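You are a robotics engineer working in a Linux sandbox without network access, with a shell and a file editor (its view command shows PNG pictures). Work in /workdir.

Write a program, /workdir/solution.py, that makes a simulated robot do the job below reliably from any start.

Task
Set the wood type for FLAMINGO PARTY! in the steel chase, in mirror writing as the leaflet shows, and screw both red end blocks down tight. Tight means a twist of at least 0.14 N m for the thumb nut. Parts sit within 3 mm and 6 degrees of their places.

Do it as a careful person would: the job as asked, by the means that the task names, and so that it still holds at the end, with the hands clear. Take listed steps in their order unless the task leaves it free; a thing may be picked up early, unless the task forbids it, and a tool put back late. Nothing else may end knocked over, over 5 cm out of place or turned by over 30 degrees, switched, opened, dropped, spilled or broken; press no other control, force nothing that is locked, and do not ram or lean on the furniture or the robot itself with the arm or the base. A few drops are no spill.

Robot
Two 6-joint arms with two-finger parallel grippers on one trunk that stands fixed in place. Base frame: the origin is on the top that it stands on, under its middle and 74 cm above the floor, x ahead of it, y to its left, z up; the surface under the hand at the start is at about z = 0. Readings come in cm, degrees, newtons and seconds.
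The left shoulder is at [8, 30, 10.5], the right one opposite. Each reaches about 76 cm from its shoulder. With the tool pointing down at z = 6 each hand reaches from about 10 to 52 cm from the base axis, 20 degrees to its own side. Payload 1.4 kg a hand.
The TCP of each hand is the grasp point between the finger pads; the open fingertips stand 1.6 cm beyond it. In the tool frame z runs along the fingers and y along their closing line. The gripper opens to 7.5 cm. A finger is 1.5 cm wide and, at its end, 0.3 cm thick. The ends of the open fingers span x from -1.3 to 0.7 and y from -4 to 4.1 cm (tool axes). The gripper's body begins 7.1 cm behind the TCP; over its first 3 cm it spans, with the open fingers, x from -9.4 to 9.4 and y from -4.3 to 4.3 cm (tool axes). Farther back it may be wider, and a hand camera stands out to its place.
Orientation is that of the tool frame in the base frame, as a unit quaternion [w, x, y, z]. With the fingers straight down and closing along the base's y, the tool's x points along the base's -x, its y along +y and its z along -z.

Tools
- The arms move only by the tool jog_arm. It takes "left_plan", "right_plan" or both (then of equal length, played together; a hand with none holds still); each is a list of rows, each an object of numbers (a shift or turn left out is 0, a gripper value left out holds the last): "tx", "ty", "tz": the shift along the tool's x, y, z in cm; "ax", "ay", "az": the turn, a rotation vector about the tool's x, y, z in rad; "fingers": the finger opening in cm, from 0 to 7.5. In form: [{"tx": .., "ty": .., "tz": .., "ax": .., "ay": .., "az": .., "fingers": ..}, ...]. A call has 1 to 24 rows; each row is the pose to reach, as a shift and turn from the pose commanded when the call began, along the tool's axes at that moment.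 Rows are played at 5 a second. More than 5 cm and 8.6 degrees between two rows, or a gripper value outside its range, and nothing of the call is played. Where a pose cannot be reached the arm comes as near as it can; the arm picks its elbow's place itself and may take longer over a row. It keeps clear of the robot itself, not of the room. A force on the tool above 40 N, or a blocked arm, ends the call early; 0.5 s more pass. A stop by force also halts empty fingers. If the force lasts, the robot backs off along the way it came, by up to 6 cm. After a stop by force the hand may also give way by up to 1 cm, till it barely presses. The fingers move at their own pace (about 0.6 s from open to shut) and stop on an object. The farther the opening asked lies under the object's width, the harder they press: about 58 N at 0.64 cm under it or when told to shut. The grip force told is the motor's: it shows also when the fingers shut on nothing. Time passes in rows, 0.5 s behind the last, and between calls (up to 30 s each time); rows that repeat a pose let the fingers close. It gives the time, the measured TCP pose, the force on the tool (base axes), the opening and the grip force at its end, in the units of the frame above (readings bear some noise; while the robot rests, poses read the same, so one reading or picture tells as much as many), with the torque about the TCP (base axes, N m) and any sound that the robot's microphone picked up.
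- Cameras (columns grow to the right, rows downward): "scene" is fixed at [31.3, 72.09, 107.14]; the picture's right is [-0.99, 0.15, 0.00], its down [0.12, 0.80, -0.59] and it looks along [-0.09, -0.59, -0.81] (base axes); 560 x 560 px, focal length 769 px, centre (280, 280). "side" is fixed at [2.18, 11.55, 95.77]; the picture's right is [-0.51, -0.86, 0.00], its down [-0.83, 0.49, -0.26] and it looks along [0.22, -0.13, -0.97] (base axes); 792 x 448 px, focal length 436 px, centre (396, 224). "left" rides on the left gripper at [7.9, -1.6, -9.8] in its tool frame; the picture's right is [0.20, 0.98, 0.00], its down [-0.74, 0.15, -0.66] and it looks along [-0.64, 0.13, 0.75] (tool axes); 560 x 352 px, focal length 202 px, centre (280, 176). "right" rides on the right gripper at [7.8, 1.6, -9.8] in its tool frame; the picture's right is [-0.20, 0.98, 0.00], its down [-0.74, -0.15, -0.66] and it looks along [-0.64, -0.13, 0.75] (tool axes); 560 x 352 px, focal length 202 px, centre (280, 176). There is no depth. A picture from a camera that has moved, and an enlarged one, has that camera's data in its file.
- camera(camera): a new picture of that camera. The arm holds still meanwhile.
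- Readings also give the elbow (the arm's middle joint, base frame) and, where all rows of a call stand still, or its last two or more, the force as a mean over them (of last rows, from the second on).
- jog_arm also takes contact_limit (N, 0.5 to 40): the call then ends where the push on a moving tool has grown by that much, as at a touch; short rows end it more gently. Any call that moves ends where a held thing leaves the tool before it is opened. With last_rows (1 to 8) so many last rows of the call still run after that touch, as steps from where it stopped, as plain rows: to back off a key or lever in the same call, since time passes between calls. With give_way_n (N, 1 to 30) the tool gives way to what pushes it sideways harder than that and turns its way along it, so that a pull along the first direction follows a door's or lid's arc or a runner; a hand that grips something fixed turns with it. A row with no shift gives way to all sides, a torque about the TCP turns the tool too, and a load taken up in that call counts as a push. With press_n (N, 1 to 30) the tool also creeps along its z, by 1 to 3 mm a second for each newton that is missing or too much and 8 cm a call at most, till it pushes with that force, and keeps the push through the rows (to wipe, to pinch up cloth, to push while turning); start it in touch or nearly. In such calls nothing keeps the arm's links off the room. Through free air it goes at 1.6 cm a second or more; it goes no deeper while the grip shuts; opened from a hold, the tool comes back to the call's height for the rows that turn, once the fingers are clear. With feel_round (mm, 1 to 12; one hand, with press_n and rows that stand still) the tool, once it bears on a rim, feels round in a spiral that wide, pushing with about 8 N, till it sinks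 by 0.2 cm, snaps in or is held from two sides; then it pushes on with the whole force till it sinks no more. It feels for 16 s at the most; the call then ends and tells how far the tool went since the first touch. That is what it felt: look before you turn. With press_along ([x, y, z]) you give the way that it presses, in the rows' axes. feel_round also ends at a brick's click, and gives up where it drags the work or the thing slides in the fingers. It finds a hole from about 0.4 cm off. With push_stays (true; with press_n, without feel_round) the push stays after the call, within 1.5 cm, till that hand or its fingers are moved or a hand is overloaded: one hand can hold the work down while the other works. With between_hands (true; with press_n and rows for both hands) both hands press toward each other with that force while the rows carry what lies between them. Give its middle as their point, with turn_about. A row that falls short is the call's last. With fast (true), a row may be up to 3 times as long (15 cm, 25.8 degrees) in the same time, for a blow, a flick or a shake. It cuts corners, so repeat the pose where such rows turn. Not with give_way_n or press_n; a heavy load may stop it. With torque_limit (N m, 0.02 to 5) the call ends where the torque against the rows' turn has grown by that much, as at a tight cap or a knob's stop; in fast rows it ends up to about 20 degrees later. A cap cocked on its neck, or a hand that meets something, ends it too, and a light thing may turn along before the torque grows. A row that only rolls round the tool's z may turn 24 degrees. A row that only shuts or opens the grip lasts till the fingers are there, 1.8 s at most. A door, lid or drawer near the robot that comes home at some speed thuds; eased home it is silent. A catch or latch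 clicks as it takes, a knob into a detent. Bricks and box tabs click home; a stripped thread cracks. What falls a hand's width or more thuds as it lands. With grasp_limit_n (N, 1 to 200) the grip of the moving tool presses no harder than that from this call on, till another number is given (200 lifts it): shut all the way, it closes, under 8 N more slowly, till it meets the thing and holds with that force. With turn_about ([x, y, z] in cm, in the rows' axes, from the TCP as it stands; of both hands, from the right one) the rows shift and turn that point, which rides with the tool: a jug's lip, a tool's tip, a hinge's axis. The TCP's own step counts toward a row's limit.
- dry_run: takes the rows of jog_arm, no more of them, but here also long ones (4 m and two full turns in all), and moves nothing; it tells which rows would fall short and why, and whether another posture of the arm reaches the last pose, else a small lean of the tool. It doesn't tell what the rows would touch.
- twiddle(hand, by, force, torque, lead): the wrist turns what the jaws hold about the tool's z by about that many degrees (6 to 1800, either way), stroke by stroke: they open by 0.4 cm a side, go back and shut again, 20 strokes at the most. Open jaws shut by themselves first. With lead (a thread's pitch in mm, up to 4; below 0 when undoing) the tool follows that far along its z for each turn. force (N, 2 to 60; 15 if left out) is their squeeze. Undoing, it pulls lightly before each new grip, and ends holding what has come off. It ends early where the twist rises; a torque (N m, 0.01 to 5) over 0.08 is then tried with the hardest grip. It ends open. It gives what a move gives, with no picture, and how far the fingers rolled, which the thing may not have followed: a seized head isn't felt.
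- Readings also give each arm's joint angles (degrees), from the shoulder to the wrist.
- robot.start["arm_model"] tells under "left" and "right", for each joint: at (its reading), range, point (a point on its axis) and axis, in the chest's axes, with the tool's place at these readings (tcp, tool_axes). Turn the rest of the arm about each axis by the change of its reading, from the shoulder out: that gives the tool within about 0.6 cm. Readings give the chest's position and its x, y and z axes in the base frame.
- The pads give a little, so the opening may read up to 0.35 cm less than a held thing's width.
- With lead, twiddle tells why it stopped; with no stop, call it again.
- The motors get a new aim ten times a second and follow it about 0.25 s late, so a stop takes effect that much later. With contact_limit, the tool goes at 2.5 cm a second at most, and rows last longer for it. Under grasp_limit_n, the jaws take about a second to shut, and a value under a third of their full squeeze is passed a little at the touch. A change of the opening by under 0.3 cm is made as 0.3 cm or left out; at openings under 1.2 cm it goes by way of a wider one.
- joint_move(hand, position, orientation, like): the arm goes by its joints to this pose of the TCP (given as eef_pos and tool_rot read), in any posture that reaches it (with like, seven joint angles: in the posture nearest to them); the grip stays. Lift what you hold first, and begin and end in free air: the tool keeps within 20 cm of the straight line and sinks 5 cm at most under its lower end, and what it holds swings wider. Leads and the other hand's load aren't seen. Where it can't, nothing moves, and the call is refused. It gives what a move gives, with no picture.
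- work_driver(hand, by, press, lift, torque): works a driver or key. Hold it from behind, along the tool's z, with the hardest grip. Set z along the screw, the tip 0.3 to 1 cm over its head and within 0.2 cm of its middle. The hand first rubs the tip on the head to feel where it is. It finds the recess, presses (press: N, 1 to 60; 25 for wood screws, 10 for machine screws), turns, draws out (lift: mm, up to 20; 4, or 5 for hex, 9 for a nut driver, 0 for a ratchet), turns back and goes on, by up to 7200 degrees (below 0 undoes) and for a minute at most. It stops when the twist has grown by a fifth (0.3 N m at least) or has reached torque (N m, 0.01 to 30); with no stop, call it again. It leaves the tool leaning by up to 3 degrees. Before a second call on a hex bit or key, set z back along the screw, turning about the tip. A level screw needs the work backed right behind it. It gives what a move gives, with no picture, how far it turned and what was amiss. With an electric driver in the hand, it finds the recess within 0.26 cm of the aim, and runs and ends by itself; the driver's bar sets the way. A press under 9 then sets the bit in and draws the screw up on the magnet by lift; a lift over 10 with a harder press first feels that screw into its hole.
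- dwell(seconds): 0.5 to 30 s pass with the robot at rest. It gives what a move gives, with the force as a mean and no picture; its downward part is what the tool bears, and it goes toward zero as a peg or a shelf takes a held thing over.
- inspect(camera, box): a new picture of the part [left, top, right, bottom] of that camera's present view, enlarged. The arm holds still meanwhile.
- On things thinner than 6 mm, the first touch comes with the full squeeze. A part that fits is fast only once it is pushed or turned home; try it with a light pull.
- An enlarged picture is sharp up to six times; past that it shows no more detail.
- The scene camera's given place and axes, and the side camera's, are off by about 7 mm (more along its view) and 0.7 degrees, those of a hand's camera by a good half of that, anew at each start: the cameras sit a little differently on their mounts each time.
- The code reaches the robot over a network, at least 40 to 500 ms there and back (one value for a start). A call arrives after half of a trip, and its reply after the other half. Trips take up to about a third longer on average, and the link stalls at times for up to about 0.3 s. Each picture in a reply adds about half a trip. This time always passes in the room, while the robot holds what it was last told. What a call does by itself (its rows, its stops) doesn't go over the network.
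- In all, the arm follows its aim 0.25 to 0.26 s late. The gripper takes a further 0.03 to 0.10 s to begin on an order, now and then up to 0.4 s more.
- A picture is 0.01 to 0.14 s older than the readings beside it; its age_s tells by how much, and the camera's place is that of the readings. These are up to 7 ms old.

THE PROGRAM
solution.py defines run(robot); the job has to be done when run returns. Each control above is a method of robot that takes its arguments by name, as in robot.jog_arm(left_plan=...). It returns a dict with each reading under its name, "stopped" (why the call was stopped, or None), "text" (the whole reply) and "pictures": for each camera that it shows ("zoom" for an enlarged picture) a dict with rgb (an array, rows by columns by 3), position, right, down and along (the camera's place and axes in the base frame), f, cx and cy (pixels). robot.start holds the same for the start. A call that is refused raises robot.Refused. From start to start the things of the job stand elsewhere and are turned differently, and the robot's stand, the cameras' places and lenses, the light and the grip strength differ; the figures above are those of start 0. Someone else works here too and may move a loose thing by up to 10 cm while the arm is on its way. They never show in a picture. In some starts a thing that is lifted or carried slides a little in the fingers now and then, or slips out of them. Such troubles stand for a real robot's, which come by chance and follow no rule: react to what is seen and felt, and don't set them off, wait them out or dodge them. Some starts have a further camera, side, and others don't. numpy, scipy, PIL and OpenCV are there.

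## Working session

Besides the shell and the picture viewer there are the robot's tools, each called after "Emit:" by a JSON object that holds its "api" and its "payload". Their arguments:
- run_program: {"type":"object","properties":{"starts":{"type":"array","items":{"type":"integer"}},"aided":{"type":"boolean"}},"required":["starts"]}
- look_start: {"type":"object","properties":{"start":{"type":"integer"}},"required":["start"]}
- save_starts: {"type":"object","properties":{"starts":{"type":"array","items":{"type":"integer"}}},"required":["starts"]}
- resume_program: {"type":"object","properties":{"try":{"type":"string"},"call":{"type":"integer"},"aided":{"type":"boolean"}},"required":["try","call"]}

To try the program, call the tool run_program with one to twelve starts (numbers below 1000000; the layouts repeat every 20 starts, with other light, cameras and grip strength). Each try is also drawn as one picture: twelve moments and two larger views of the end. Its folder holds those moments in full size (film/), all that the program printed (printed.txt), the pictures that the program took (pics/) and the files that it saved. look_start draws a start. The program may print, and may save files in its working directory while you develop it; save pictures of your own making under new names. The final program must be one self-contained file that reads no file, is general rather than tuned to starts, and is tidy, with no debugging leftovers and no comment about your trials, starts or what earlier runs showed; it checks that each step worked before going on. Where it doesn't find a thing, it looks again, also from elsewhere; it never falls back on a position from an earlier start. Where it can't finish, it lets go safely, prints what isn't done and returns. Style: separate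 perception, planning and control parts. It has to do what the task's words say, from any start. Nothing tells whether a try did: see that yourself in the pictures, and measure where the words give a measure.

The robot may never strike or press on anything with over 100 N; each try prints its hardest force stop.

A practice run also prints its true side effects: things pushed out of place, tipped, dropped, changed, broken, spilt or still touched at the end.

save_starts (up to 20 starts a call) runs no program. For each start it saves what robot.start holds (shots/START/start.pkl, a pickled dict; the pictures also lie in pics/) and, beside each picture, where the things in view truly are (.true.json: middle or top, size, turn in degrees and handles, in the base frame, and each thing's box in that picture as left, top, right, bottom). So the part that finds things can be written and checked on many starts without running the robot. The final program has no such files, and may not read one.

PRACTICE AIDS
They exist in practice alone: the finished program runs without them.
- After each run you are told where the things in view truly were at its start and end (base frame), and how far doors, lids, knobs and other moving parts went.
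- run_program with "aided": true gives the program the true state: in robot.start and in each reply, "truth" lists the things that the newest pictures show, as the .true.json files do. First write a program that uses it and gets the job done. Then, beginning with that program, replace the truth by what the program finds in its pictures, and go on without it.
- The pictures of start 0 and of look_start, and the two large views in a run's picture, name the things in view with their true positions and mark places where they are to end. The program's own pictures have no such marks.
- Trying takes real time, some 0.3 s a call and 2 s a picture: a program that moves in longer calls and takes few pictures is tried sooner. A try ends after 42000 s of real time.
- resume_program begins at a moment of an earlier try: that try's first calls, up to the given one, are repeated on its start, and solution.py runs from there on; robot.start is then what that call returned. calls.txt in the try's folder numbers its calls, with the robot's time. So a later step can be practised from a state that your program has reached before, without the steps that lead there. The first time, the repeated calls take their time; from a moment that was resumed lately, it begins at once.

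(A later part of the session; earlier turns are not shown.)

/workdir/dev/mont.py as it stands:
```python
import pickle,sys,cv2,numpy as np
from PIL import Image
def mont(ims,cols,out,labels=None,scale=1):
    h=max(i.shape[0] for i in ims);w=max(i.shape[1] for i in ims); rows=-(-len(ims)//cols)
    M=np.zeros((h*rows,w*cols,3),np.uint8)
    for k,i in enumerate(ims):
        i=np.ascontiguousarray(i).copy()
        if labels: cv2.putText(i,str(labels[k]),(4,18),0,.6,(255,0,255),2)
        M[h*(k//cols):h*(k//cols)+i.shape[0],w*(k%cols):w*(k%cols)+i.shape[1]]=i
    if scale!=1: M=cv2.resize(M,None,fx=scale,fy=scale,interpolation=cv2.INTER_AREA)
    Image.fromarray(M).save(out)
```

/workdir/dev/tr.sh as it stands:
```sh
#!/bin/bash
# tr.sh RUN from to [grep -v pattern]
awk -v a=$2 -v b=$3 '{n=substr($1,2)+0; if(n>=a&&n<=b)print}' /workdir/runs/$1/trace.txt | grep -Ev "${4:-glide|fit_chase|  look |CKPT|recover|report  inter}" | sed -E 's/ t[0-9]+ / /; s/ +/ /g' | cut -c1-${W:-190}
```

```bash
cd /workdir/dev; cat src/p6.py
```

```text
# ======================================================================================
# The job
# ======================================================================================

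NUT_TORQUE = 0.2        # N m; well over the 0.14 that count as tight
RETRY_STEPS = ((0, 0, 0), (0, 0.1, 0), (0.12, 0, 2), (-0.12, 0, -2))    # across and along the row, turn


@dataclass
class Load:
    """A part in a hand."""
    hand: Hand
    shape: Shape
    hold: np.ndarray    # its pose in the tool
    span: float         # its width between the pads

    @property
    def is_held(self):
        return self.hand.has(self.span)

    @property
    def pose(self):
        return self.hand.pose @ self.hold

    def tool_for(self, pose):
        return pose @ inv(self.hold)

    def above(self, pose):
        return lifted(self.tool_for(pose), self.shape, self.hold)

    def pin(self, eye, point, axes):
        """Moves the belief along the line of sight, which a picture leaves open, to agree with a point."""
        ray = unit(self.pose[:3, 3] - eye)
        slide = (point - self.pose[:3, 3])[axes] @ ray[axes] / (ray[axes] @ ray[axes] + 0.01)
        self.hold = inv(self.hand.pose) @ shift(*ray * np.clip(slide, -0.45, 0.45)) @ self.pose


class Job:
    def __init__(self, robot):
        pictures = robot.start['pictures']
        mat = find_mat(pictures.values())
        if mat is None:
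            mat = find_mat(robot.camera(camera=name)['pictures'][name] for name in pictures)
        if mat is None:
            raise GiveUp("the cutting mat isn't to be seen")
        hands = {side: Hand(robot, side, inv(mat)) for side in SIDES}
        self.bench = Bench()
        self.planner = Planner(self.bench, {side: hand.model for side, hand in hands.items()})
        self.arms = Arms(hands, self.planner)
        self.eyes = Eyes(robot, hands, inv(mat))
        self.scout = Scout(self.arms, self.eyes, self.planner, self.bench)
        self.load = None
        self.last_seen = None   # where the part in question was last
        self.left_at = None     # the place in the chase at which it was let go
        self.tried = []         # the tool poses in which it was to be taken
        self.upset = False      # whether something went wrong near the set type

    def run(self):
        self.persist(self.scout.get_bearings)
        for _ in range(2 * len(seats_in_order())):
            if self.planner.open_seats():
                self.persist(self.install_next)
        if self.planner.open_seats():
            raise GiveUp("the type doesn't stay in place")
        self.persist(self.arms.park)

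    def persist(self, step, *arguments):
        """Starts a step anew for as long as there is hope for it."""
        for attempt in range(24):
            try:
                if attempt:
                    self.recover()
                return step(*arguments)
            except Interrupted as reason:
                trouble = reason
        raise GiveUp(trouble)

    def recover(self):
        """Brings the busy hand up into free air, and notices if it has lost its part."""
        load = self.load
        if load is not None:
            load.hand.grip(0)
            if not load.is_held:
                self.last_seen, self.load = load.pose[:3, 3], None
        if self.arms.busy_side is not None:
            hand = self.arms.hands[self.arms.busy_side]
            self.upset |= self.bench.beside_chase(hand.pose[:3, 3]) < 2
            if self.load is None and hand.is_shut:
                hand.grip(hand.width + 0.9)
            hand.rise()

    def withdraw(self):
        """Lets go of the load and takes both hands away, as far as that can be done."""
        with suppress(Interrupted, GiveUp):
            self.recover()
            if self.load is not None:
                self.put_aside(np.eye(4))
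        with suppress(Interrupted):
            if self.load is not None:
                self.lower(self.bench.fallen(self.load.shape, self.load.pose).pose)
                self.let_go(0.7)
            self.arms.park()

    def install_next(self):
        shape, seat = self.planner.open_seats()[0]
        if self.load is not None:
            self.put_aside(seat)
        if self.left_at is None:
            self.scout.find(shape, self.last_seen)
            if (self.upset or shape is END_BLOCK and not self.tried) and not self.bench.strays():
                self.upset = False
                if not self.scout.proofread():
                    raise Interrupted('the type has been upset')
            self.fetch(shape, seat)
            if self.load.shape is not shape:
                raise Interrupted(f'the {self.load.shape.name} is in the way')
            self.bring_to_seat(seat)
        if shape is NUT:
            self.tighten()
        else:
            stand_off = apply(inv(self.bench.chase @ seat), self.check_seat(shape).pose[:3, 3])[1]
            self.left_at = shift(y=max(stand_off, 0)) @ self.left_at
        self.bench.book(shape, self.left_at)
        self.last_seen, self.left_at, self.tried = None, None, []

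    # ---- fetching ----

    def choose_grasp(self, shape, seat):
        """The best grasp of a part of that kind, or of one that is in its way."""
        wanted = self.bench.of_kind(shape)
        beside = [part for part in self.bench.loose if part.quality > GOOD_FIT and part not in wanted
                  and any(distance(part.pose, other.pose) < 5 for other in wanted)]
        for parts in (self.bench.strays()[-1:], wanted, beside):
            options = [(grasp.cost + 2 * (part.shape is not shape) + (not part.certain)
                        + 2 * sum(is_near(tool, grasp.tool, 1.5, 6) for tool in self.tried), grasp, part)
                       for part in parts for grasp in self.planner.grasps(part, seat, self.arms.busy_side)]
            options = sorted(options, key=lambda option: option[0])[:40]
            for margin, (_, grasp, part) in product((0.5, 0), options):
                if self.arms.use(grasp.side).can_reach(grasp.hover, grasp.above, grasp.tool, margin=margin):
                    self.tried.append(grasp.tool)
                    return grasp, part
        for part in wanted:
            self.last_seen = part.centre
            self.bench.forget(part)
        raise Interrupted(f'no hand can take the {shape.name}')

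    def approach(self, shape, seat):
        """Takes a hand over the part to fetch. Gives the grasp, and the part as seen from there."""
        for part in dict.fromkeys(self.bench.of_kind(shape) + self.bench.strays()[-1:]):
            if self.bench.is_astray(part):
                self.last_seen = part.centre
                self.scout.examine(part)
        grasp, part = self.choose_grasp(shape, seat)
        if not part.may_be(shape):
            shape = part.shape
        hand = self.arms.use(grasp.side)
        hand.rise()
        hand.travel(grasp.hover, fingers=max(grasp.opening, 4.5))
        self.last_seen = part.centre
        self.scout.survey(hand.side, but=part)
        closeup = self.eyes.closeup(part.centre, shape.radius + 0.8, 60)
        self.bench.forget(part)
        seen, astray = identify(closeup, self.bench, part), self.bench.is_astray(part)
        if seen.quality <= GOOD_FIT - 0.2 * astray or not (astray or is_new(closeup, seen, self.bench.fixed())):
            raise Interrupted(f"the {shape.name} isn't where it was")
        self.bench.note(seen)
        if seen.shape is not shape and seen.is_upright and not astray:
            raise Interrupted(f'the {seen.shape.name} was taken for the {shape.name}')
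        options = [option for option in self.planner.grasps(seen, seat, hand.side) if option.side == hand.side
                   and option.cost < grasp.cost + 2 and is_near(option.tool, grasp.tool, 2, 15)]
        if not options:
            raise Interrupted(f'the {shape.name} needs another grasp')
        return min(options, key=lambda option: option.cost + angle_between(option.tool, grasp.tool) / 2), seen

    def fetch(self, shape, seat):
        grasp, part = self.approach(shape, seat)
        hand, shape = self.arms.hands[grasp.side], part.shape
        hand.glide((grasp.above, 3), fingers=grasp.opening)
        if not hand.descend(grasp.above, grasp.tool):
            raise Interrupted(f"the fingers didn't get round the {shape.name}")
        as_it_lay = top_first(inv(hand.pose) @ part.pose, shape)
        hand.grip(0)
        hold = squared(as_it_lay, shape)
        if hand.has(span_of(shape, hold)):
            self.load = Load(hand, shape, hold, span_of(shape, hold))
        elif self.bench.is_astray(part) and span_of(shape, hold) < hand.width < span_of(shape, as_it_lay):
            self.load = Load(hand, shape, as_it_lay, hand.width)
        else:
            raise Interrupted(f"the fingers didn't shut on the {shape.name}")
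        self.bench.forget(part)
        hand.glide((grasp.above, 3), (grasp.hover, 2))

    def carry_over(self, pose):
        """Takes the load over a pose, and looks how it lies in the fingers by then."""
        load = self.load
        load.hand.travel(load.above(pose))
        self.inspect_load()

    def inspect_load(self):
        load = self.load
        self.scout.look(load.hand.side)
        if not load.is_held:
            raise Interrupted(f'the {load.shape.name} has slipped out')
        closeup = self.eyes.closeup(apply(load.pose, load.shape.middle), load.shape.radius + 0.3, 80)
        part = fit_held(behind_type(closeup, self.bench, load.shape, load.pose), load.hand.pose, load.shape, load.hold)
        if part.quality > 0.45:
            load.hold = inv(load.hand.pose) @ part.pose

    def let_go(self, gap):
        load = self.load
        load.hand.relax()
        load.hand.grip(load.span + 2 * gap)
        self.last_seen, self.load = load.pose[:3, 3], None
        load.hand.rise()

    def put_aside(self, seat):
        """Leaves the load on the mat, where it can be taken in a better way."""
        load = self.load
        hand = self.arms.use(load.hand.side)
        places = self.planner.stopovers(hand.side, load.shape, load.hold, seat, load.pose[:3, 3])
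        pose = next((pose for pose in islice(places, 40)
                     if hand.can_reach(load.above(pose), load.tool_for(pose))), None)
        if pose is None:
            raise GiveUp(f'there is no place to put the {load.shape.name} down')
        self.carry_over(pose)
        if not self.lower(pose):
            self.bench.note(Part(load.shape, pose, quality=0, certain=False))
            raise Interrupted(f'something lies where the {load.shape.name} was to go')
        self.bench.note(self.bench.fallen(load.shape, pose))
        self.let_go(0.7)

    def lower(self, pose):
        """Sets the load down at a pose. False if it meets something well above that."""
        hand, tool = self.load.hand, self.load.tool_for(pose)
        hand.glide((shift(z=0.7) @ tool, 3), (shift(z=-0.2) @ tool, 3))
        return hand.pose[2, 3] < tool[2, 3] + 0.85

    # ---- seating ----

    def bring_to_seat(self, seat):
        """Puts the load in its place in the chase and lets go."""
        load = self.load
        hand, shape = load.hand, load.shape
        insert = {NUT: self.onto_stud, END_BLOCK: self.thread_on}.get(shape, self.slide_in)
        for across, along, angle in RETRY_STEPS:
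            goal = self.planner.goal(hand.side, shape, load.hold, seat)
            if goal is None or not self.arms.use(hand.side).can_reach(load.above(goal), load.tool_for(goal)):
                break
            place = inv(self.bench.chase) @ goal
            self.carry_over(goal)
            if self.eyes.wide.located and not self.scout.chase_seen:
                self.scout.look_for_chase()
            elif self.planner.suits(shape, load.hold, HOLD_SLACK):
                if insert(shift(across, along) @ place @ turn(Z, angle) if shape.body == 'wood' else place):
                    self.left_at = place
                    return self.let_go(0.45)
                self.scout.look_for_chase()
        raise Interrupted(f"the {shape.name} doesn't go into its place as it is held")

    def is_down(self):
        return self.load.pose[2, 3] < CHASE_FLOOR + 0.35

    def slide_in(self, place):
        """Dips one edge of a block into its row, finds the wall with it, and packs the block."""
        load, hand, chase = self.load, self.load.hand, self.bench.chase
        across, along, up = chase[:3, :3].T
        x, y, z = place[:3, 3]
        entry = shift(y=max(self.bench.row_end(x) + load.shape.width / 2 - y, 0) + ENTRY_GAP) @ place
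        tilted = turn(Y, -ENTRY_TILT, entry[:3, 3] - X * TYPE_LENGTH / 2) @ entry

        def dipped(short, depth):
            """The tool's pose with that edge so short of the wall, and so far below the wall's top."""
            return load.tool_for(chase @ shift(short, 0, CHASE_TOP - z - depth) @ tilted)

        hand.glide((dipped(0.38, -1.5), 3), (dipped(0.38, -0.5), 2))
        hand.settle(dipped(0.38, -0.5), 0.15)
        level, home = load.tool_for(chase @ entry), load.tool_for(chase @ place)
        hand.push((dipped(0.38, 0.35), 3, -0.3 * up),
                  (dipped(0.12, 0.4), 3, -0.5 * up - 3 * across),
                  (dipped(0, 0.45), 4, -0.5 * up - 3.5 * across),
                  (level, 5, -2 * up - 2.5 * across),
                  (level, 2, -2 * up))
        if not self.is_down():
            return False
        hand.push((level, 1, -up), (home, 3, -up - along), (home, 3, -up - 3 * along))
        return True

    def is_on_stud(self, place):
        """Looks whether the load has the stud in its hole, or rests on top of it."""
        load = self.load
        load.hand.relax()
        self.inspect_load()
        taken = load.pose[2, 3] < STUD_TOP - 0.33
        top = np.r_[apply(self.bench.chase, place[:3, 3])[:2], STUD_TOP]
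        load.pin(self.eyes.wide.pose[:3, 3], top, [0, 1] if taken else [2])
        return taken

    def onto_stud(self, place):
        """Lowers the load's hole onto the stud. Each miss is seen, and made up for in the next go."""
        load, hand = self.load, self.load.hand
        drift = np.zeros(2)
        for _ in range(7):
            tool = shift(*-drift) @ load.tool_for(self.bench.chase @ shift(z=STUD_TOP - place[2, 3]) @ place)
            hand.glide((shift(z=0.4) @ tool, 3))
            hand.settle(shift(z=0.4) @ tool, 0.13, tries=2)
            hand.glide((shift(z=-0.2) @ tool, 3), (shift(z=-0.85) @ tool, 3))
            if self.is_on_stud(place):
                return True
            drift = 0.5 * (drift + np.clip(hand.pose[:2, 3] - tool[:2, 3], -0.3, 0.3))
            hand.glide((shift(z=0.4) @ hand.pose, 1))
        return False

    def thread_on(self, place):
        """Puts an end block over its stud, and eases it into its row with its free edge first."""
        load, hand = self.load, self.load.hand
        if not self.onto_stud(shift(y=0.05) @ place):
            return False
        for angle in (0, 1.5, -1.5):
            goal = self.bench.chase @ place @ turn(Z, angle)
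            wall = 1 if (inv(goal) @ load.pose)[0, 3] > 0 else -1     # the one that it may rest on
            tilted = load.tool_for(shift(z=CHASE_TOP - CHASE_FLOOR - 0.15) @ goal @ turn(Y, -4 * wall))
            level, outwards = load.tool_for(goal), wall * goal[:3, 0]
            hand.push((tilted, 4, -Z + 1.5 * outwards),
                      (tilted, 4, -1.5 * Z - 2.5 * outwards),
                      (level, 4, -2.5 * Z - 1.5 * outwards),
                      (level, 3, -2.5 * Z))
            if self.is_down() or self.is_on_stud(place) and self.is_down():
                return True
        return False

    def tighten(self):
        """Screws the nut that sits on its stud down, till two strokes in a row meet the torque."""
        seated = self.left_at[2, 3]
        height, stops, turned = NUT_START, 0, False
        for _ in range(16):
            nut = self.look_at_seat(NUT, height - seated) if turned else self.check_seat(NUT, height - seated)
            height = height if nut is None else nut.pose[2, 3]
            if stops >= 2 and height < seated + 0.2:
                return
            tips = np.r_[apply(self.bench.chase, self.left_at[:3, 3])[:2], max(height + 0.25, seated + 0.4)]
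            stroke = self.planner.stroke(tips, self.arms.busy_side)
            if stroke is None:
                raise GiveUp('no hand can turn a thumb nut')
            side, first, last = stroke
            tool = reaching(tips, first)
            if side != self.arms.busy_side:     # that hand has to see the nut for itself first
                self.arms.use(side).travel(shift(z=2) @ tool, fingers=NUT_OPENING)
            elif stops:
                stops = stops + 1 if self.turn_nut(tool, 40) else 0
            else:
                stops, turned = int(any(self.turn_nut(tool, first - last) for _ in range(4))), True
        raise GiveUp("a thumb nut doesn't come tight")

    def turn_nut(self, tool, degrees):
        """One stroke from that pose on. True if it met the torque."""
        hand, above = self.arms.hands[self.arms.busy_side], shift(z=1.2) @ tool
        hand.travel(above, fingers=NUT_OPENING)
        if not hand.descend(above, tool):
            raise Interrupted("the fingers didn't get round a thumb nut")
        hand.grip(0)
        if not hand.has(2 * NUT_RADIUS):
            raise Interrupted("the fingers didn't shut on a thumb nut")
        tight = hand.twist(degrees, NUT_TORQUE)
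        hand.grip(NUT_OPENING)
        hand.rise(above[2, 3])
        return tight

    def look_at_seat(self, shape, rise):
        """The part that was left in the chase, if need be as seen from elsewhere, or None."""
        place = shift(z=rise) @ self.left_at
        self.scout.look(self.arms.busy_side)
        part = self.scout.see_seated(shape, place)
        if part is not None:
            return part
        self.scout.look_for_chase()
        views = self.scout.walk_round(apply(self.bench.chase, place[:3, 3]))
        return next(filter(None, (self.scout.see_seated(shape, place) for _ in views)), None)

    def check_seat(self, shape, rise=0.0):
        part = self.look_at_seat(shape, rise)
        if part is None:
            self.left_at = None
            raise Interrupted(f"the {shape.name} isn't in its place")
        return part


def run(robot):
    job = None
    try:
        job = Job(robot)
        job.run()
    except GiveUp as reason:
        print(f'Stopped: {reason}.')
        left = job.planner.open_seats() if job else seats_in_order()
        print('Not in place or not tight:', ', '.join(shape.name for shape, _ in left) or 'none')
        if job:
            job.withdraw()
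```

```bash
cd /workdir/dev; cat src/p2.py src/p4.py
```

```text
# ======================================================================================
# Arm models: kinematics, and what the cameras teach about the true arms
# ======================================================================================

SIDES = ('left', 'right')
FINGER_REACH = 1.6                      # fingertips beyond the TCP
FINGERTIP_CORNER = (0.62, 0.12, 1.55)   # what the hand's camera sees: x, y beyond the pad, z


class Kinematics:
    """One arm as its motors see it, in the base frame. Works on many postures at once."""
    JOINTS = [0, 1, 3, 4, 5, 6]

    def __init__(self, start, side):
        model = start['arm_model'][side]
        chest = np.array(start['chest position'], float)
        self.home, self.limits, points, axes = (np.array(model[key], float)[self.JOINTS]
                                                for key in ('at', 'range', 'point', 'axis'))
        self.points, self.axes = points + chest, unit(axes)
        left, _, right = np.linalg.svd(np.array(model['tool_axes'], float).T)
        self.home_tool = frame(left @ right, model['tcp'] + chest)
        self.generators = np.zeros((6, 4, 4))
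        for generator, point, axis in zip(self.generators, self.points, self.axes):
            generator[:3] = np.c_[skew(axis), np.cross(point, axis)]

    def forward(self, joints):
        """Tool poses, and the joints' twists as columns."""
        angles = np.radians(joints - self.home)[..., None, None]
        pose = np.broadcast_to(np.eye(4), angles.shape[:-3] + (4, 4))
        twists = []
        for i, generator in enumerate(self.generators):
            axis = pose[..., :3, :3] @ self.axes[i]
            point = pose[..., :3, :3] @ self.points[i] + pose[..., :3, 3]
            twists.append(np.concatenate([np.cross(point, axis), axis], -1))
            angle = angles[..., i, :, :]
            pose = pose @ (np.eye(4) + np.sin(angle) * generator
                           + (1 - np.cos(angle)) * generator @ generator)
        return pose @ self.home_tool, np.stack(twists, -1)

    def tool(self, joints):
        return self.forward(joints)[0]

    def inverse(self, goals, near=None):
        """Joints for each pose, and how far they stay from their limits (negative: no way)."""
        goals = np.asarray(goals)
        joints = np.tile(self.home if near is None else near, (len(goals), 1))
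        if near is None:
            wrists = goals[:, :3, 3] + goals[:, :3, :3] @ apply(inv(self.home_tool), self.points[5])
            bearing = np.degrees(np.arctan2(*(wrists - self.points[0]).T[1::-1]))
            heading = np.degrees(np.arctan2(-goals[:, 0, 1], goals[:, 1, 1]))
            joints[:, 0] = self.axes[0, 2] * bearing
            joints[:, 5] = self.axes[5, 2] * wrap(heading - bearing)
        lever = 15.0
        for _ in range(25):
            poses, twists = self.forward(joints)
            spin = Rotation.from_matrix(goals[:, :3, :3] @ poses[:, :3, :3].swapaxes(1, 2))
            error = np.c_[goals[:, :3, 3] - poses[:, :3, 3], lever * spin.as_rotvec()]
            if np.abs(error).max() < 1e-3:
                break
            linear = twists[:, :3] + np.cross(twists[:, 3:], poses[:, :3, 3:], axis=1)
            jacobian = np.concatenate([linear, lever * twists[:, 3:]], 1)
            normal = jacobian.swapaxes(1, 2) @ jacobian + 0.2 * np.eye(6)
            step = np.degrees(np.linalg.solve(normal, jacobian.swapaxes(1, 2) @ error[..., None]))
            joints += step[..., 0] / np.maximum(1, np.abs(step).max(1) / 25)
        room = np.minimum(joints - self.limits[:, 0], self.limits[:, 1] - joints).min(1)
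        return joints, np.where(np.abs(error).max(1) < 0.02, room, -99.0)


class Calibration:
    """A Kalman filter for where one arm's fingers and camera truly are in the world.

    Its state holds a step of the base's pose, steady offsets and passing play of the joints,
    the sag of shoulder and elbow, and a step of the camera on its mount.
    """
    BASE, OFFSET, PLAY, SAG, MOUNT = (slice(*ends) for ends in
                                      ((0, 6), (6, 12), (12, 18), (18, 20), (20, 26)))
    PLAY_SIGMA = np.radians(0.13)

    def __init__(self, kinematics, told_camera, base):
        self.kinematics, self.rough_base = kinematics, base
        self.rough_mount = inv(kinematics.home_tool) @ told_camera
        self.state = np.zeros(26)
        self.covariance = np.diag(np.r_[spread((1.5, 1.5, 0.15), (0.1, 0.1, 1.5)),
                                        np.radians([1.8] * 6), [self.PLAY_SIGMA] * 6,
                                        np.radians([1.0] * 2), spread(0.4, 0.45)] ** 2)
        self.last_joints = kinematics.home

    @property
    def base(self):
        return self.rough_base @ exp6(self.state[self.BASE])

    @property
    def foot(self):
        """Where the arm stands."""
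        return apply(self.base, self.kinematics.points[0])[:2]

    @property
    def mount(self):
        return self.rough_mount @ exp6(self.state[self.MOUNT])

    def loads(self, joints):
        """For each joint, its share of the two sags: how far out the hand hangs from it."""
        tool, twists = self.kinematics.forward(joints)
        sinking = -(twists[..., 2, :] + np.cross(twists[..., 3:, :], tool[..., :3, 3:], axis=-2)[..., 2, :])
        return sinking[..., None] * np.eye(6)[:, 1:3] / 30

    def joint_errors(self, joints):
        return np.degrees(self.state[self.OFFSET] + self.state[self.PLAY]
                          + self.loads(joints) @ self.state[self.SAG])

    def tool(self, joints):
        return self.base @ self.kinematics.tool(joints + self.joint_errors(joints))

    def joints_for(self, poses, near=None):
        """Motor angles that put the true tool at these poses, and their room to the limits."""
        true, room = self.kinematics.inverse(inv(self.base) @ np.asarray(poses), near)
        joints = true - self.joint_errors(true)
        limits = self.kinematics.limits
        left = np.minimum(joints - limits[:, 0], limits[:, 1] - joints).min(1)
        return joints, np.where(room > -99, left, room)

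    def camera(self, joints):
        """The camera's expected pose, and how a step of the state moves it."""
        tool, twists = self.kinematics.forward(joints + self.joint_errors(joints))
        to_camera = adjoint(inv(tool @ self.mount))
        by_joint = to_camera @ twists
        jacobian = np.c_[to_camera, by_joint, by_joint, by_joint @ self.loads(joints), np.eye(6)]
        return self.base @ tool @ self.mount, jacobian

    def expect(self, joints):
        """Lets the play fade over the way since the last look; gives the camera's pose and doubt."""
        kept = np.ones(26)
        kept[self.PLAY] = np.exp(-np.abs(joints - self.last_joints) / 6 - 0.05)
        self.last_joints = joints
        self.state *= kept
        self.covariance = self.covariance * np.outer(kept, kept) + np.diag(1 - kept ** 2) * self.PLAY_SIGMA ** 2
        pose, jacobian = self.camera(joints)
        return pose, jacobian @ self.covariance @ jacobian.T

    def correct(self, miss, jacobian, noise, gate):
        doubt = np.linalg.inv(jacobian @ self.covariance @ jacobian.T + noise)
        if miss @ doubt @ miss > gate:
            return False
        gain = self.covariance @ jacobian.T @ doubt
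        self.state += gain @ miss
        self.covariance -= gain @ jacobian @ self.covariance
        return True

    def saw_camera_at(self, joints, pose, information):
        expected, jacobian = self.camera(joints)
        noise = 4 * np.linalg.inv(information) + np.diag(spread(0.01, 0.03) ** 2)
        return self.correct(log6(inv(expected) @ pose), jacobian, noise, 150)

    def saw_fingertip(self, corner, direction):
        """Takes in where the camera, at a focal length of one, has a point given in the tool frame."""
        own = Camera((1, 1), 1.0, (0, 0), self.mount)
        jacobian = np.zeros((2, 26))
        jacobian[:, self.MOUNT] = -own.pull(np.eye(4), np.array([corner] * 2), np.eye(2)) @ adjoint(own.pose)
        noise = np.eye(2) * (0.025 * own.scale(corner)) ** 2
        return self.correct(direction - own.project(corner), jacobian, noise, 30)


# ======================================================================================
# Control: one arm, and its camera
# ======================================================================================

class Interrupted(Exception):
    """A step didn't go as planned; looking again and starting it anew may help."""


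class GiveUp(Exception):
    """The job can't be taken any further."""


class Hand:
    """Moves one arm to poses in the world, and makes up for the friction in its joints."""
    FRICTION_LAG = np.array([0.18, 0.56, 0.38, 0.24, 0.22, 0.25])  # degrees
    STIFFNESS = np.array([1.4, 1.4, 1.4, 0.175, 0.175, 0.175])     # N m a degree
    ROLL_FRICTION = 0.04    # N m

    def __init__(self, robot, side, base):
        self.robot, self.side = robot, side
        self.kinematics = Kinematics(robot.start, side)
        self.model = Calibration(self.kinematics, told_pose(robot.start['pictures'][side]), base)
        self.read(robot.start)
        self.aim = self.joints          # the posture last commanded
        self.bias = np.zeros(6)         # what the aim has to lead by, besides friction
        self.aim_known = True
        self.parked = self.is_shut = False

    def read(self, reply):
        w, x, y, z = reply[f'{self.side}_tool_rot']
        told = frame(Rotation.from_quat([x, y, z, w]).as_matrix(), reply[f'{self.side}_eef_pos'])
        coarse = np.array(reply[f'{self.side}_joint angles'], float)[Kinematics.JOINTS]
        self.joints = self.kinematics.inverse(told[None], coarse)[0][0]
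        self.width = reply[f'{self.side}_width']
        self.force = np.array(reply[f'{self.side}_wrist_force'])

    @property
    def pose(self):
        return self.model.tool(self.joints)

    def rows(self, aims, fingers=None):
        steps = [log6(inv(self.kinematics.tool(self.aim)) @ pose)
                 for pose in self.kinematics.tool(np.asarray(aims))]
        for before, step in zip(steps, steps[1:]):
            if np.linalg.norm(step[3:] - before[3:]) > np.pi:     # past half a turn, keep on the same way round
                step[3:] -= 2 * np.pi * unit(step[3:])
        grip = {} if fingers is None else {'fingers': float(np.clip(fingers, 0, 7.5))}
        return [dict(zip(('tx', 'ty', 'tz', 'ax', 'ay', 'az'), map(float, step)), **grip) for step in steps]

    def call(self, aims, fingers=None, **options):
        """One call of the robot. Gives its reply, with 'stopped' set also where it ended far short."""
        self.parked = False
        try:
            reply = self.robot.jog_arm(**{f'{self.side}_plan': self.rows(aims, fingers)}, **options)
        except self.robot.Refused as refusal:
            raise Interrupted(f'a move of the {self.side} arm was refused: {refusal}') from refusal
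        self.is_shut = self.is_shut if fingers is None else fingers == 0
        self.read(reply)
        self.aim, stopped = aims[-1], reply['stopped']
        if any('out of reach' in key for key in reply):
            self.aim_known = False
            if np.abs(self.aim - self.bias - self.joints).max() > 2:
                stopped = stopped or 'out of reach'
        if 'is now the measured one' in (stopped or ''):
            self.aim, self.aim_known = self.joints, True
        elif stopped:       # the robot has moved its aim by itself
            self.aim, self.aim_known = self.joints + self.bias, False
        return {**reply, 'stopped': stopped}

    def regain_aim(self):
        """In free air: names the present posture outright, so that the aim is known again."""
        pose = self.kinematics.tool(self.joints)
        x, y, z, w = Rotation.from_matrix(pose[:3, :3]).as_quat().tolist()
        try:
            reply = self.robot.joint_move(hand=self.side, position=pose[:3, 3].tolist(), orientation=[w, x, y, z],
                                          like=np.insert(self.joints, 2, 0).tolist())
        except self.robot.Refused:
            return
        self.aim, self.aim_known, self.bias = self.joints, True, np.zeros(6)
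        self.read(reply)

    def strain(self, posture, force):
        """How far the joints' aims must lie beyond a posture to push with that force there."""
        tool, twists = self.kinematics.forward(posture)
        force = force @ self.model.base[:3, :3]
        wrench = np.r_[force, np.cross(apply(tool, Z * FINGER_REACH), force)]
        return wrench @ twists / 100 / self.STIFFNESS

    def lead_through(self, postures, strains=0.0):
        """Aims for these postures, in which each joint leads by its friction, a row apart."""
        aims, before = [], self.joints
        last, lead = self.aim, np.clip(self.aim - self.bias - self.joints, -self.FRICTION_LAG, self.FRICTION_LAG)
        for posture, strain in zip(postures, np.broadcast_to(strains, np.shape(postures))):
            moving = np.abs(posture - before) > 0.06
            lead = np.where(moving, self.FRICTION_LAG * np.sign(posture - before), lead)
            before = np.where(moving, posture, before)
            aim = np.clip(posture + lead + strain + self.bias, *(self.kinematics.limits + (0.5, -0.5)).T)
            a, b = self.kinematics.tool(np.array([last, aim]))
            parts = int(np.ceil(max(distance(a, b) / 4.8, angle_between(a, b) / 8.3, 0.1)))
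            aims += list(np.linspace(last, aim, parts + 1)[1:])
            last = aim
        return aims

    def play(self, postures, fingers=None, strains=0.0):
        aims = self.lead_through(postures, strains)
        for first in range(0, len(aims), 24):
            reply = self.call(aims[first:first + 24], fingers)
            if reply['stopped']:
                raise Interrupted(f"the {self.side} arm was stopped: {reply['stopped']}")

    def postures(self, legs):
        """Joint angles along straight legs, each given as its end pose and its number of rows."""
        poses, start = [], self.pose
        for end, count in legs:
            step = log6(inv(start) @ end)
            poses += [start @ exp6(step * share) for share in np.arange(1, count + 1) / count]
            start = end
        postures, room = self.model.joints_for(poses, self.joints)
        if room.min() < -3:
            raise Interrupted(f'the {self.side} arm would meet its limits')
        return postures

    def glide(self, *legs, fingers=None):
        self.play(self.postures(legs), fingers)

    def push(self, *legs):
        """Slides along what the hand touches. Each leg also names the force at its end."""
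        postures = self.postures([(end, count) for end, count, _ in legs])
        forces = [np.zeros(3)]
        for _, count, force in legs:
            forces += list(np.linspace(forces[-1], force, count + 1)[1:])
        self.play(postures, strains=[self.strain(*row) for row in zip(postures, forces[1:])])

    def learn_bias(self):
        """In free air: what the joints trail by beyond their friction will be made up for."""
        lag = self.aim - self.bias - self.joints
        excess = lag - np.clip(lag, -self.FRICTION_LAG, self.FRICTION_LAG)
        self.bias = np.clip(self.bias + 0.5 * excess, -0.8, 0.8)

    def settle(self, goal, tolerance, tries=3):
        """Corrects the aim in free air till the TCP is that near a pose."""
        for _ in range(tries):
            if not is_near(self.pose, goal, tolerance, 1.2):
                self.learn_bias()
                self.glide((goal, 2))

    def descend(self, above, goal):
        """Brings the open fingers down around something. False if they land on top of it."""
        self.settle(above, 0.2)
        self.glide((goal, 3))
        if self.pose[2, 3] > goal[2, 3] + 0.55:
            return False
        self.settle(goal, 0.16)
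        return distance(self.pose, goal) < 0.5

    def travel(self, goal, fingers=None):
        """Swings over to a pose, nowhere lower than on the straight way, and round the room's edges."""
        if not self.aim_known:
            self.regain_aim()
        (end,), (room,) = self.model.joints_for([goal])
        if room < 0:
            raise Interrupted(f"the {self.side} arm can't get there")
        count = int(max(distance(self.pose, goal) / 3.8, np.abs(end - self.joints).max() / 7.5)) + 1
        shares = np.r_[np.arange(1, count) / count, 1 - 0.35 / count, 1 - 0.08 / count, 1]
        postures = self.joints + np.outer(shares, end - self.joints)
        poses = self.model.tool(postures)
        poses[:, 2, 3] = np.maximum(poses[:, 2, 3], self.pose[2, 3] + shares * (goal[2, 3] - self.pose[2, 3]))
        inwards = np.zeros_like(poses)
        inwards[:, :2, 3] = unit(self.model.foot - poses[:, :2, 3]) * np.sin(np.pi * shares)[:, None]
        poses = max((poses + cm * inwards for cm in range(0, 9, 2)), key=lambda way: is_clear(way).sum())
        detour, room = self.model.joints_for(poses)
        usable = (room > 0) & (np.abs(detour - postures).max(1) < 30)
        self.play(np.where(usable[:, None], detour, postures), fingers)
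        self.learn_bias()

    def rise(self, height=6.4):
        """Takes the TCP straight up to that height, or as near to it as the arm allows."""
        pose = self.pose
        lifts = np.arange(0.5, height - pose[2, 3] + 0.25, 0.5)
        if len(lifts):
            room = self.model.joints_for([shift(z=lift) @ pose for lift in lifts], self.joints)[1]
            lift = lifts[room > 0].max(initial=0)
            self.glide((shift(z=min(lift, 0.8)) @ pose, 1), (shift(z=lift) @ pose, 1 + int(lift / 2)))

    def can_reach(self, *poses, margin=0.5):
        """Asks the robot, which knows its own body, whether the arm can take these poses."""
        inwards = shift(*margin * unit(self.model.foot - poses[-1][:2, 3]))
        postures, room = self.model.joints_for([inwards @ pose for pose in poses])
        if room.min() < 0:
            return False
        way = np.linspace(self.joints, postures[0], 7)[1:-1]
        try:
            reply = self.robot.dry_run(**{f'{self.side}_plan': self.rows([*way, *postures])})
        except self.robot.Refused:
            return False
        short = next((value for key, value in reply.items() if 'fall short' in key), '')
        return all(int(row) <= len(way) for row in re.findall(r'\d+', short.split('(')[0]))

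    def relax(self):
        """Takes the push off whatever the hand touches."""
        self.call([self.joints + self.bias])

    def grip(self, opening):
        self.call([self.aim, self.aim], opening)

    def has(self, span):
        """Whether the fingers are shut on something that wide."""
        return -0.45 < self.width - span < 0.2

    def twist(self, degrees, torque):
        """Turns what the fingers hold clockwise. True if that torque was met."""
        start = self.pose
        angles = np.linspace(0, -degrees, 2 + int(abs(degrees) / 7.8))[1:]
        postures = self.postures([(turn(Z, angle, start[:3, 3]) @ start, 1) for angle in angles])
        reply = self.call(self.lead_through(postures)[:24], torque_limit=torque)
        slipping_at = reply[f'{self.side}_torque'][2] - self.ROLL_FRICTION
        return 'torque' in (reply['stopped'] or '') or slipping_at > torque


class Arms:
    """Both hands, of which only one at a time is out over the bench."""

    def __init__(self, hands, planner):
        self.hands, self.planner = hands, planner
        self.busy_side = None

    def use(self, side):
        self.park(but=side)
        return self.hands[side]

    def park(self, but=None):
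        self.busy_side = but
        for side, hand in self.hands.items():
            if side != but and not hand.parked:
                hand.rise()
                hand.travel(self.planner.parking(side))
                hand.parked = True
                hand.aim_known = False      # whatever stops the other arm also moves this one's aim


class Eyes:
    """Takes pictures and works out where they were taken from."""

    def __init__(self, robot, hands, base):
        self.robot, self.hands, self.base = robot, hands, base
        self.gains = {}
        self.camera = self.wide = None
        self.closeups = []

    def look(self, camera):
        """A new wide view. A hand's view also teaches that hand where it truly is."""
        picture = self.robot.camera(camera=camera)['pictures'][camera]
        return self.take_in(camera, picture)

    def take_in(self, camera, picture):
        told = told_pose(picture)
        if camera in self.hands:
            hand = self.hands[camera]
            hand.joints = hand.kinematics.inverse([told @ inv(hand.model.rough_mount)], hand.joints)[0][0]
            pose, covariance = hand.model.expect(hand.joints)
        else:
            pose, covariance = self.base @ told, np.diag(spread(1.5, 1.0) ** 2)
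        view = View(picture, pose)
        gain = colour_gain(view)
        view.gain = self.gains[camera] = self.gains.get(camera, 1.0) if gain is None else gain
        locator = CameraLocator(view, covariance)
        view.located = locator.locate()
        if view.located and camera in self.hands:
            view.located = hand.model.saw_camera_at(hand.joints, view.pose, locator.information)
            view.pose = hand.model.camera(hand.joints)[0]
        self.camera, self.wide, self.closeups = camera, view, []
        return view

    def closeup(self, point, radius, pixels_per_cm):
        """An enlarged view of a point in the last wide view; one taken before may do."""
        for view in self.closeups:
            if view.shows(point, radius) and view.scale(point) > 0.7 * pixels_per_cm:
                return view
        wide = self.wide
        zoom = np.clip(min(pixels_per_cm, wide.size[1] / 2.2 / radius) / wide.scale(point), 1, 6)
        extent = np.ceil(wide.size / zoom)
        corner = np.round(wide.project(point) - extent / 2).clip(0, wide.size - extent)
        box = [int(value) for value in (*corner, *(corner + extent))]
        picture = self.robot.inspect(camera=self.camera, box=box)['pictures']['zoom']
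        self.closeups.append(View(picture, wide.pose, wide.gain))
        return self.closeups[-1]

    def check_fingertips(self, hand, sightings):
        """Finds the hand's camera on its mount, by where the last wide view has the fingertips.

        sightings holds, for each finger still wanted, the directions in which its tip was seen
        before. As something dark behind a tip can mislead, only two that agree count.
        """
        x, beyond_pad, z = FINGERTIP_CORNER
        for sign, earlier in list(sightings.items()):
            corner = np.array([x, sign * (hand.width / 2 + beyond_pad), z])
            view = self.closeup(apply(hand.pose, corner), 2.2, 70)
            pixel = find_fingertip(view, view.project(apply(hand.pose, corner)))
            if pixel is None:
                continue
            direction = (pixel - view.centre) / view.focal
            twin = next((old for old in earlier if np.linalg.norm(old - direction) < 0.008), None)
            if twin is not None and hand.model.saw_fingertip(corner, (twin + direction) / 2):
                del sightings[sign]
            earlier.append(direction)
```

```bash
cd /workdir/dev; ls /workdir/runs | tail -12; W=260 ./tr.sh 043_start135 352 362; cat lib.py | head -120
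```

```text
039_start119
040_start27
041_start32
042_start26
043_start120
043_start121
043_start123
043_start124
043_start128
043_start130
043_start132
043_start135
#357 fit_held -> <flamingo q0.76 [8.10 15.99 3.57 y150.1 t5.7]>
#358 ! jog_arm stopped in row 4 (left hand): the arm was blocked; the commanded pose is now the measured one {'the left forearm leant on something, up to 13 N': '', 'stops so far': 1}
#359 grip left 0 w 2.51 [8.91 16.34 5.19 y59.2 t39.2]
import glob,os,pickle,time,json,sys
_d=os.path.dirname(os.path.abspath(__file__))
for _f in sorted(glob.glob(_d+'/src/p*.py')): exec(compile(open(_f).read(),_f,'exec'))
from mont import mont
np.set_printoptions(precision=2,suppress=True,linewidth=200)
def overlay(v,parts,chase=None):
    im=np.clip(v.rgb,0,255).astype(np.uint8).copy()
    for p in parts:
        d=v.draw(p.shape,p.pose); e=(cv2.dilate(d,np.ones((2,2)))!=cv2.erode(d,np.ones((2,2)))); im[e]=(0,255,255)
    if chase is not None:
        for u in v.project(apply(chase,CHASE_POINTS)).clip(-9e3,9e3): cv2.circle(im,(int(u[0]+.5),int(u[1]+.5)),1,(255,0,255),-1)
    return im
def show(p): return f'{p.shape.name} q{p.quality:.2f} e{p.evidence:.1f} {p.pose[:3,3]} yaw {yaw_of(p.pose):.1f} tilt {tilt_of(p.pose):.1f}'
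SH={s.name:s for v in SHAPES_BY_COLOUR.values() for s in v}
def stream(path):
    out=[]
    with open(path,'rb') as f:
        while True:
            try: out.append(pickle.load(f))
            except EOFError: return out
def rundir(r): return r if '/' in r else f'/workdir/runs/{r}'
class Run:
    def __init__(s,r):
        L=sum(map(stream,sorted(glob.glob(rundir(r)+'/calls*.pkl'))),[]); s.start=L[0]; s.calls=[None]+[c for c in L[1:] if not isinstance(c[2],str)]; s.name=r
        try: s.cases=stream(rundir(r)+'/cases.pkl')
        except FileNotFoundError: s.cases=[]
    def pic(s,n):
        p=dict(list(s.calls[n][2]['pictures'].values())[0]); p['rgb']=cv2.imdecode(p['rgb'],1); return p
    def unpack(s,x):
        if isinstance(x,tuple) and x and isinstance(x[0],str):
            if x[0]=='shape': return SH[x[1]]
            if x[0]=='part': return Part(SH[x[1]],x[2],x[3],0,*x[4:])
            if x[0]=='bench': return Bench(x[1],[s.unpack(p) for p in x[2]],[(SH[n],p) for n,p in x[3]])
        return x
    def get(s,*names):
        for name,n,pose,gain,A,r in s.cases:
            if name in names and n: yield name,n,View(s.pic(n),pose,gain),[s.unpack(a) for a in A],s.unpack(r)

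def crop(v,parts,point,r=2.6,size=240):
    im=overlay(v,parts); z=size/2/r/v.scale(point); o=size/2-z*v.project(point)
    return cv2.warpAffine(im,np.c_[z*np.eye(2),o],(size,size),flags=cv2.INTER_LINEAR)

class _Dummy:
    class Refused(Exception): pass
def offline(run,n):
    """Job as it was at a checkpoint, without a robot."""
    r=_Dummy(); folder=rundir(run)+'/'
    with open(folder+'calls.pkl','rb') as f: r.start=pickle.load(f)
    d=[d for k,d in stream(folder+'ckpt.pkl') if k<=n][-1]
    j=Job(r); b=j.bench
    for s,(h,m) in d['hands'].items(): j.arms.hands[s].__dict__.update(h); j.arms.hands[s].model.__dict__.update(m)
    j.__dict__.update(d['job']); j.arms.__dict__.update(d['arms']); b.chase=d['chase']
    b.loose=[Part(SH[n],**p) for n,p in d['loose']]; b.seated=[(SH[n],p) for n,p in d['seated']]
    l=d['load']; j.load=l and Load(j.arms.hands[l[0]],SH[l[1]],l[2],span_of(SH[l[1]],squared(l[2],SH[l[1]])))
    return j,d['args'][-1]
def pf(v):
    P=v if v[2,2]>0 else v@FINGERS_DOWN
    return '[%.2f %.2f %.2f y%.1f t%.1f]'%(*v[:3,3],yaw_of(P),tilt_of(P))
```

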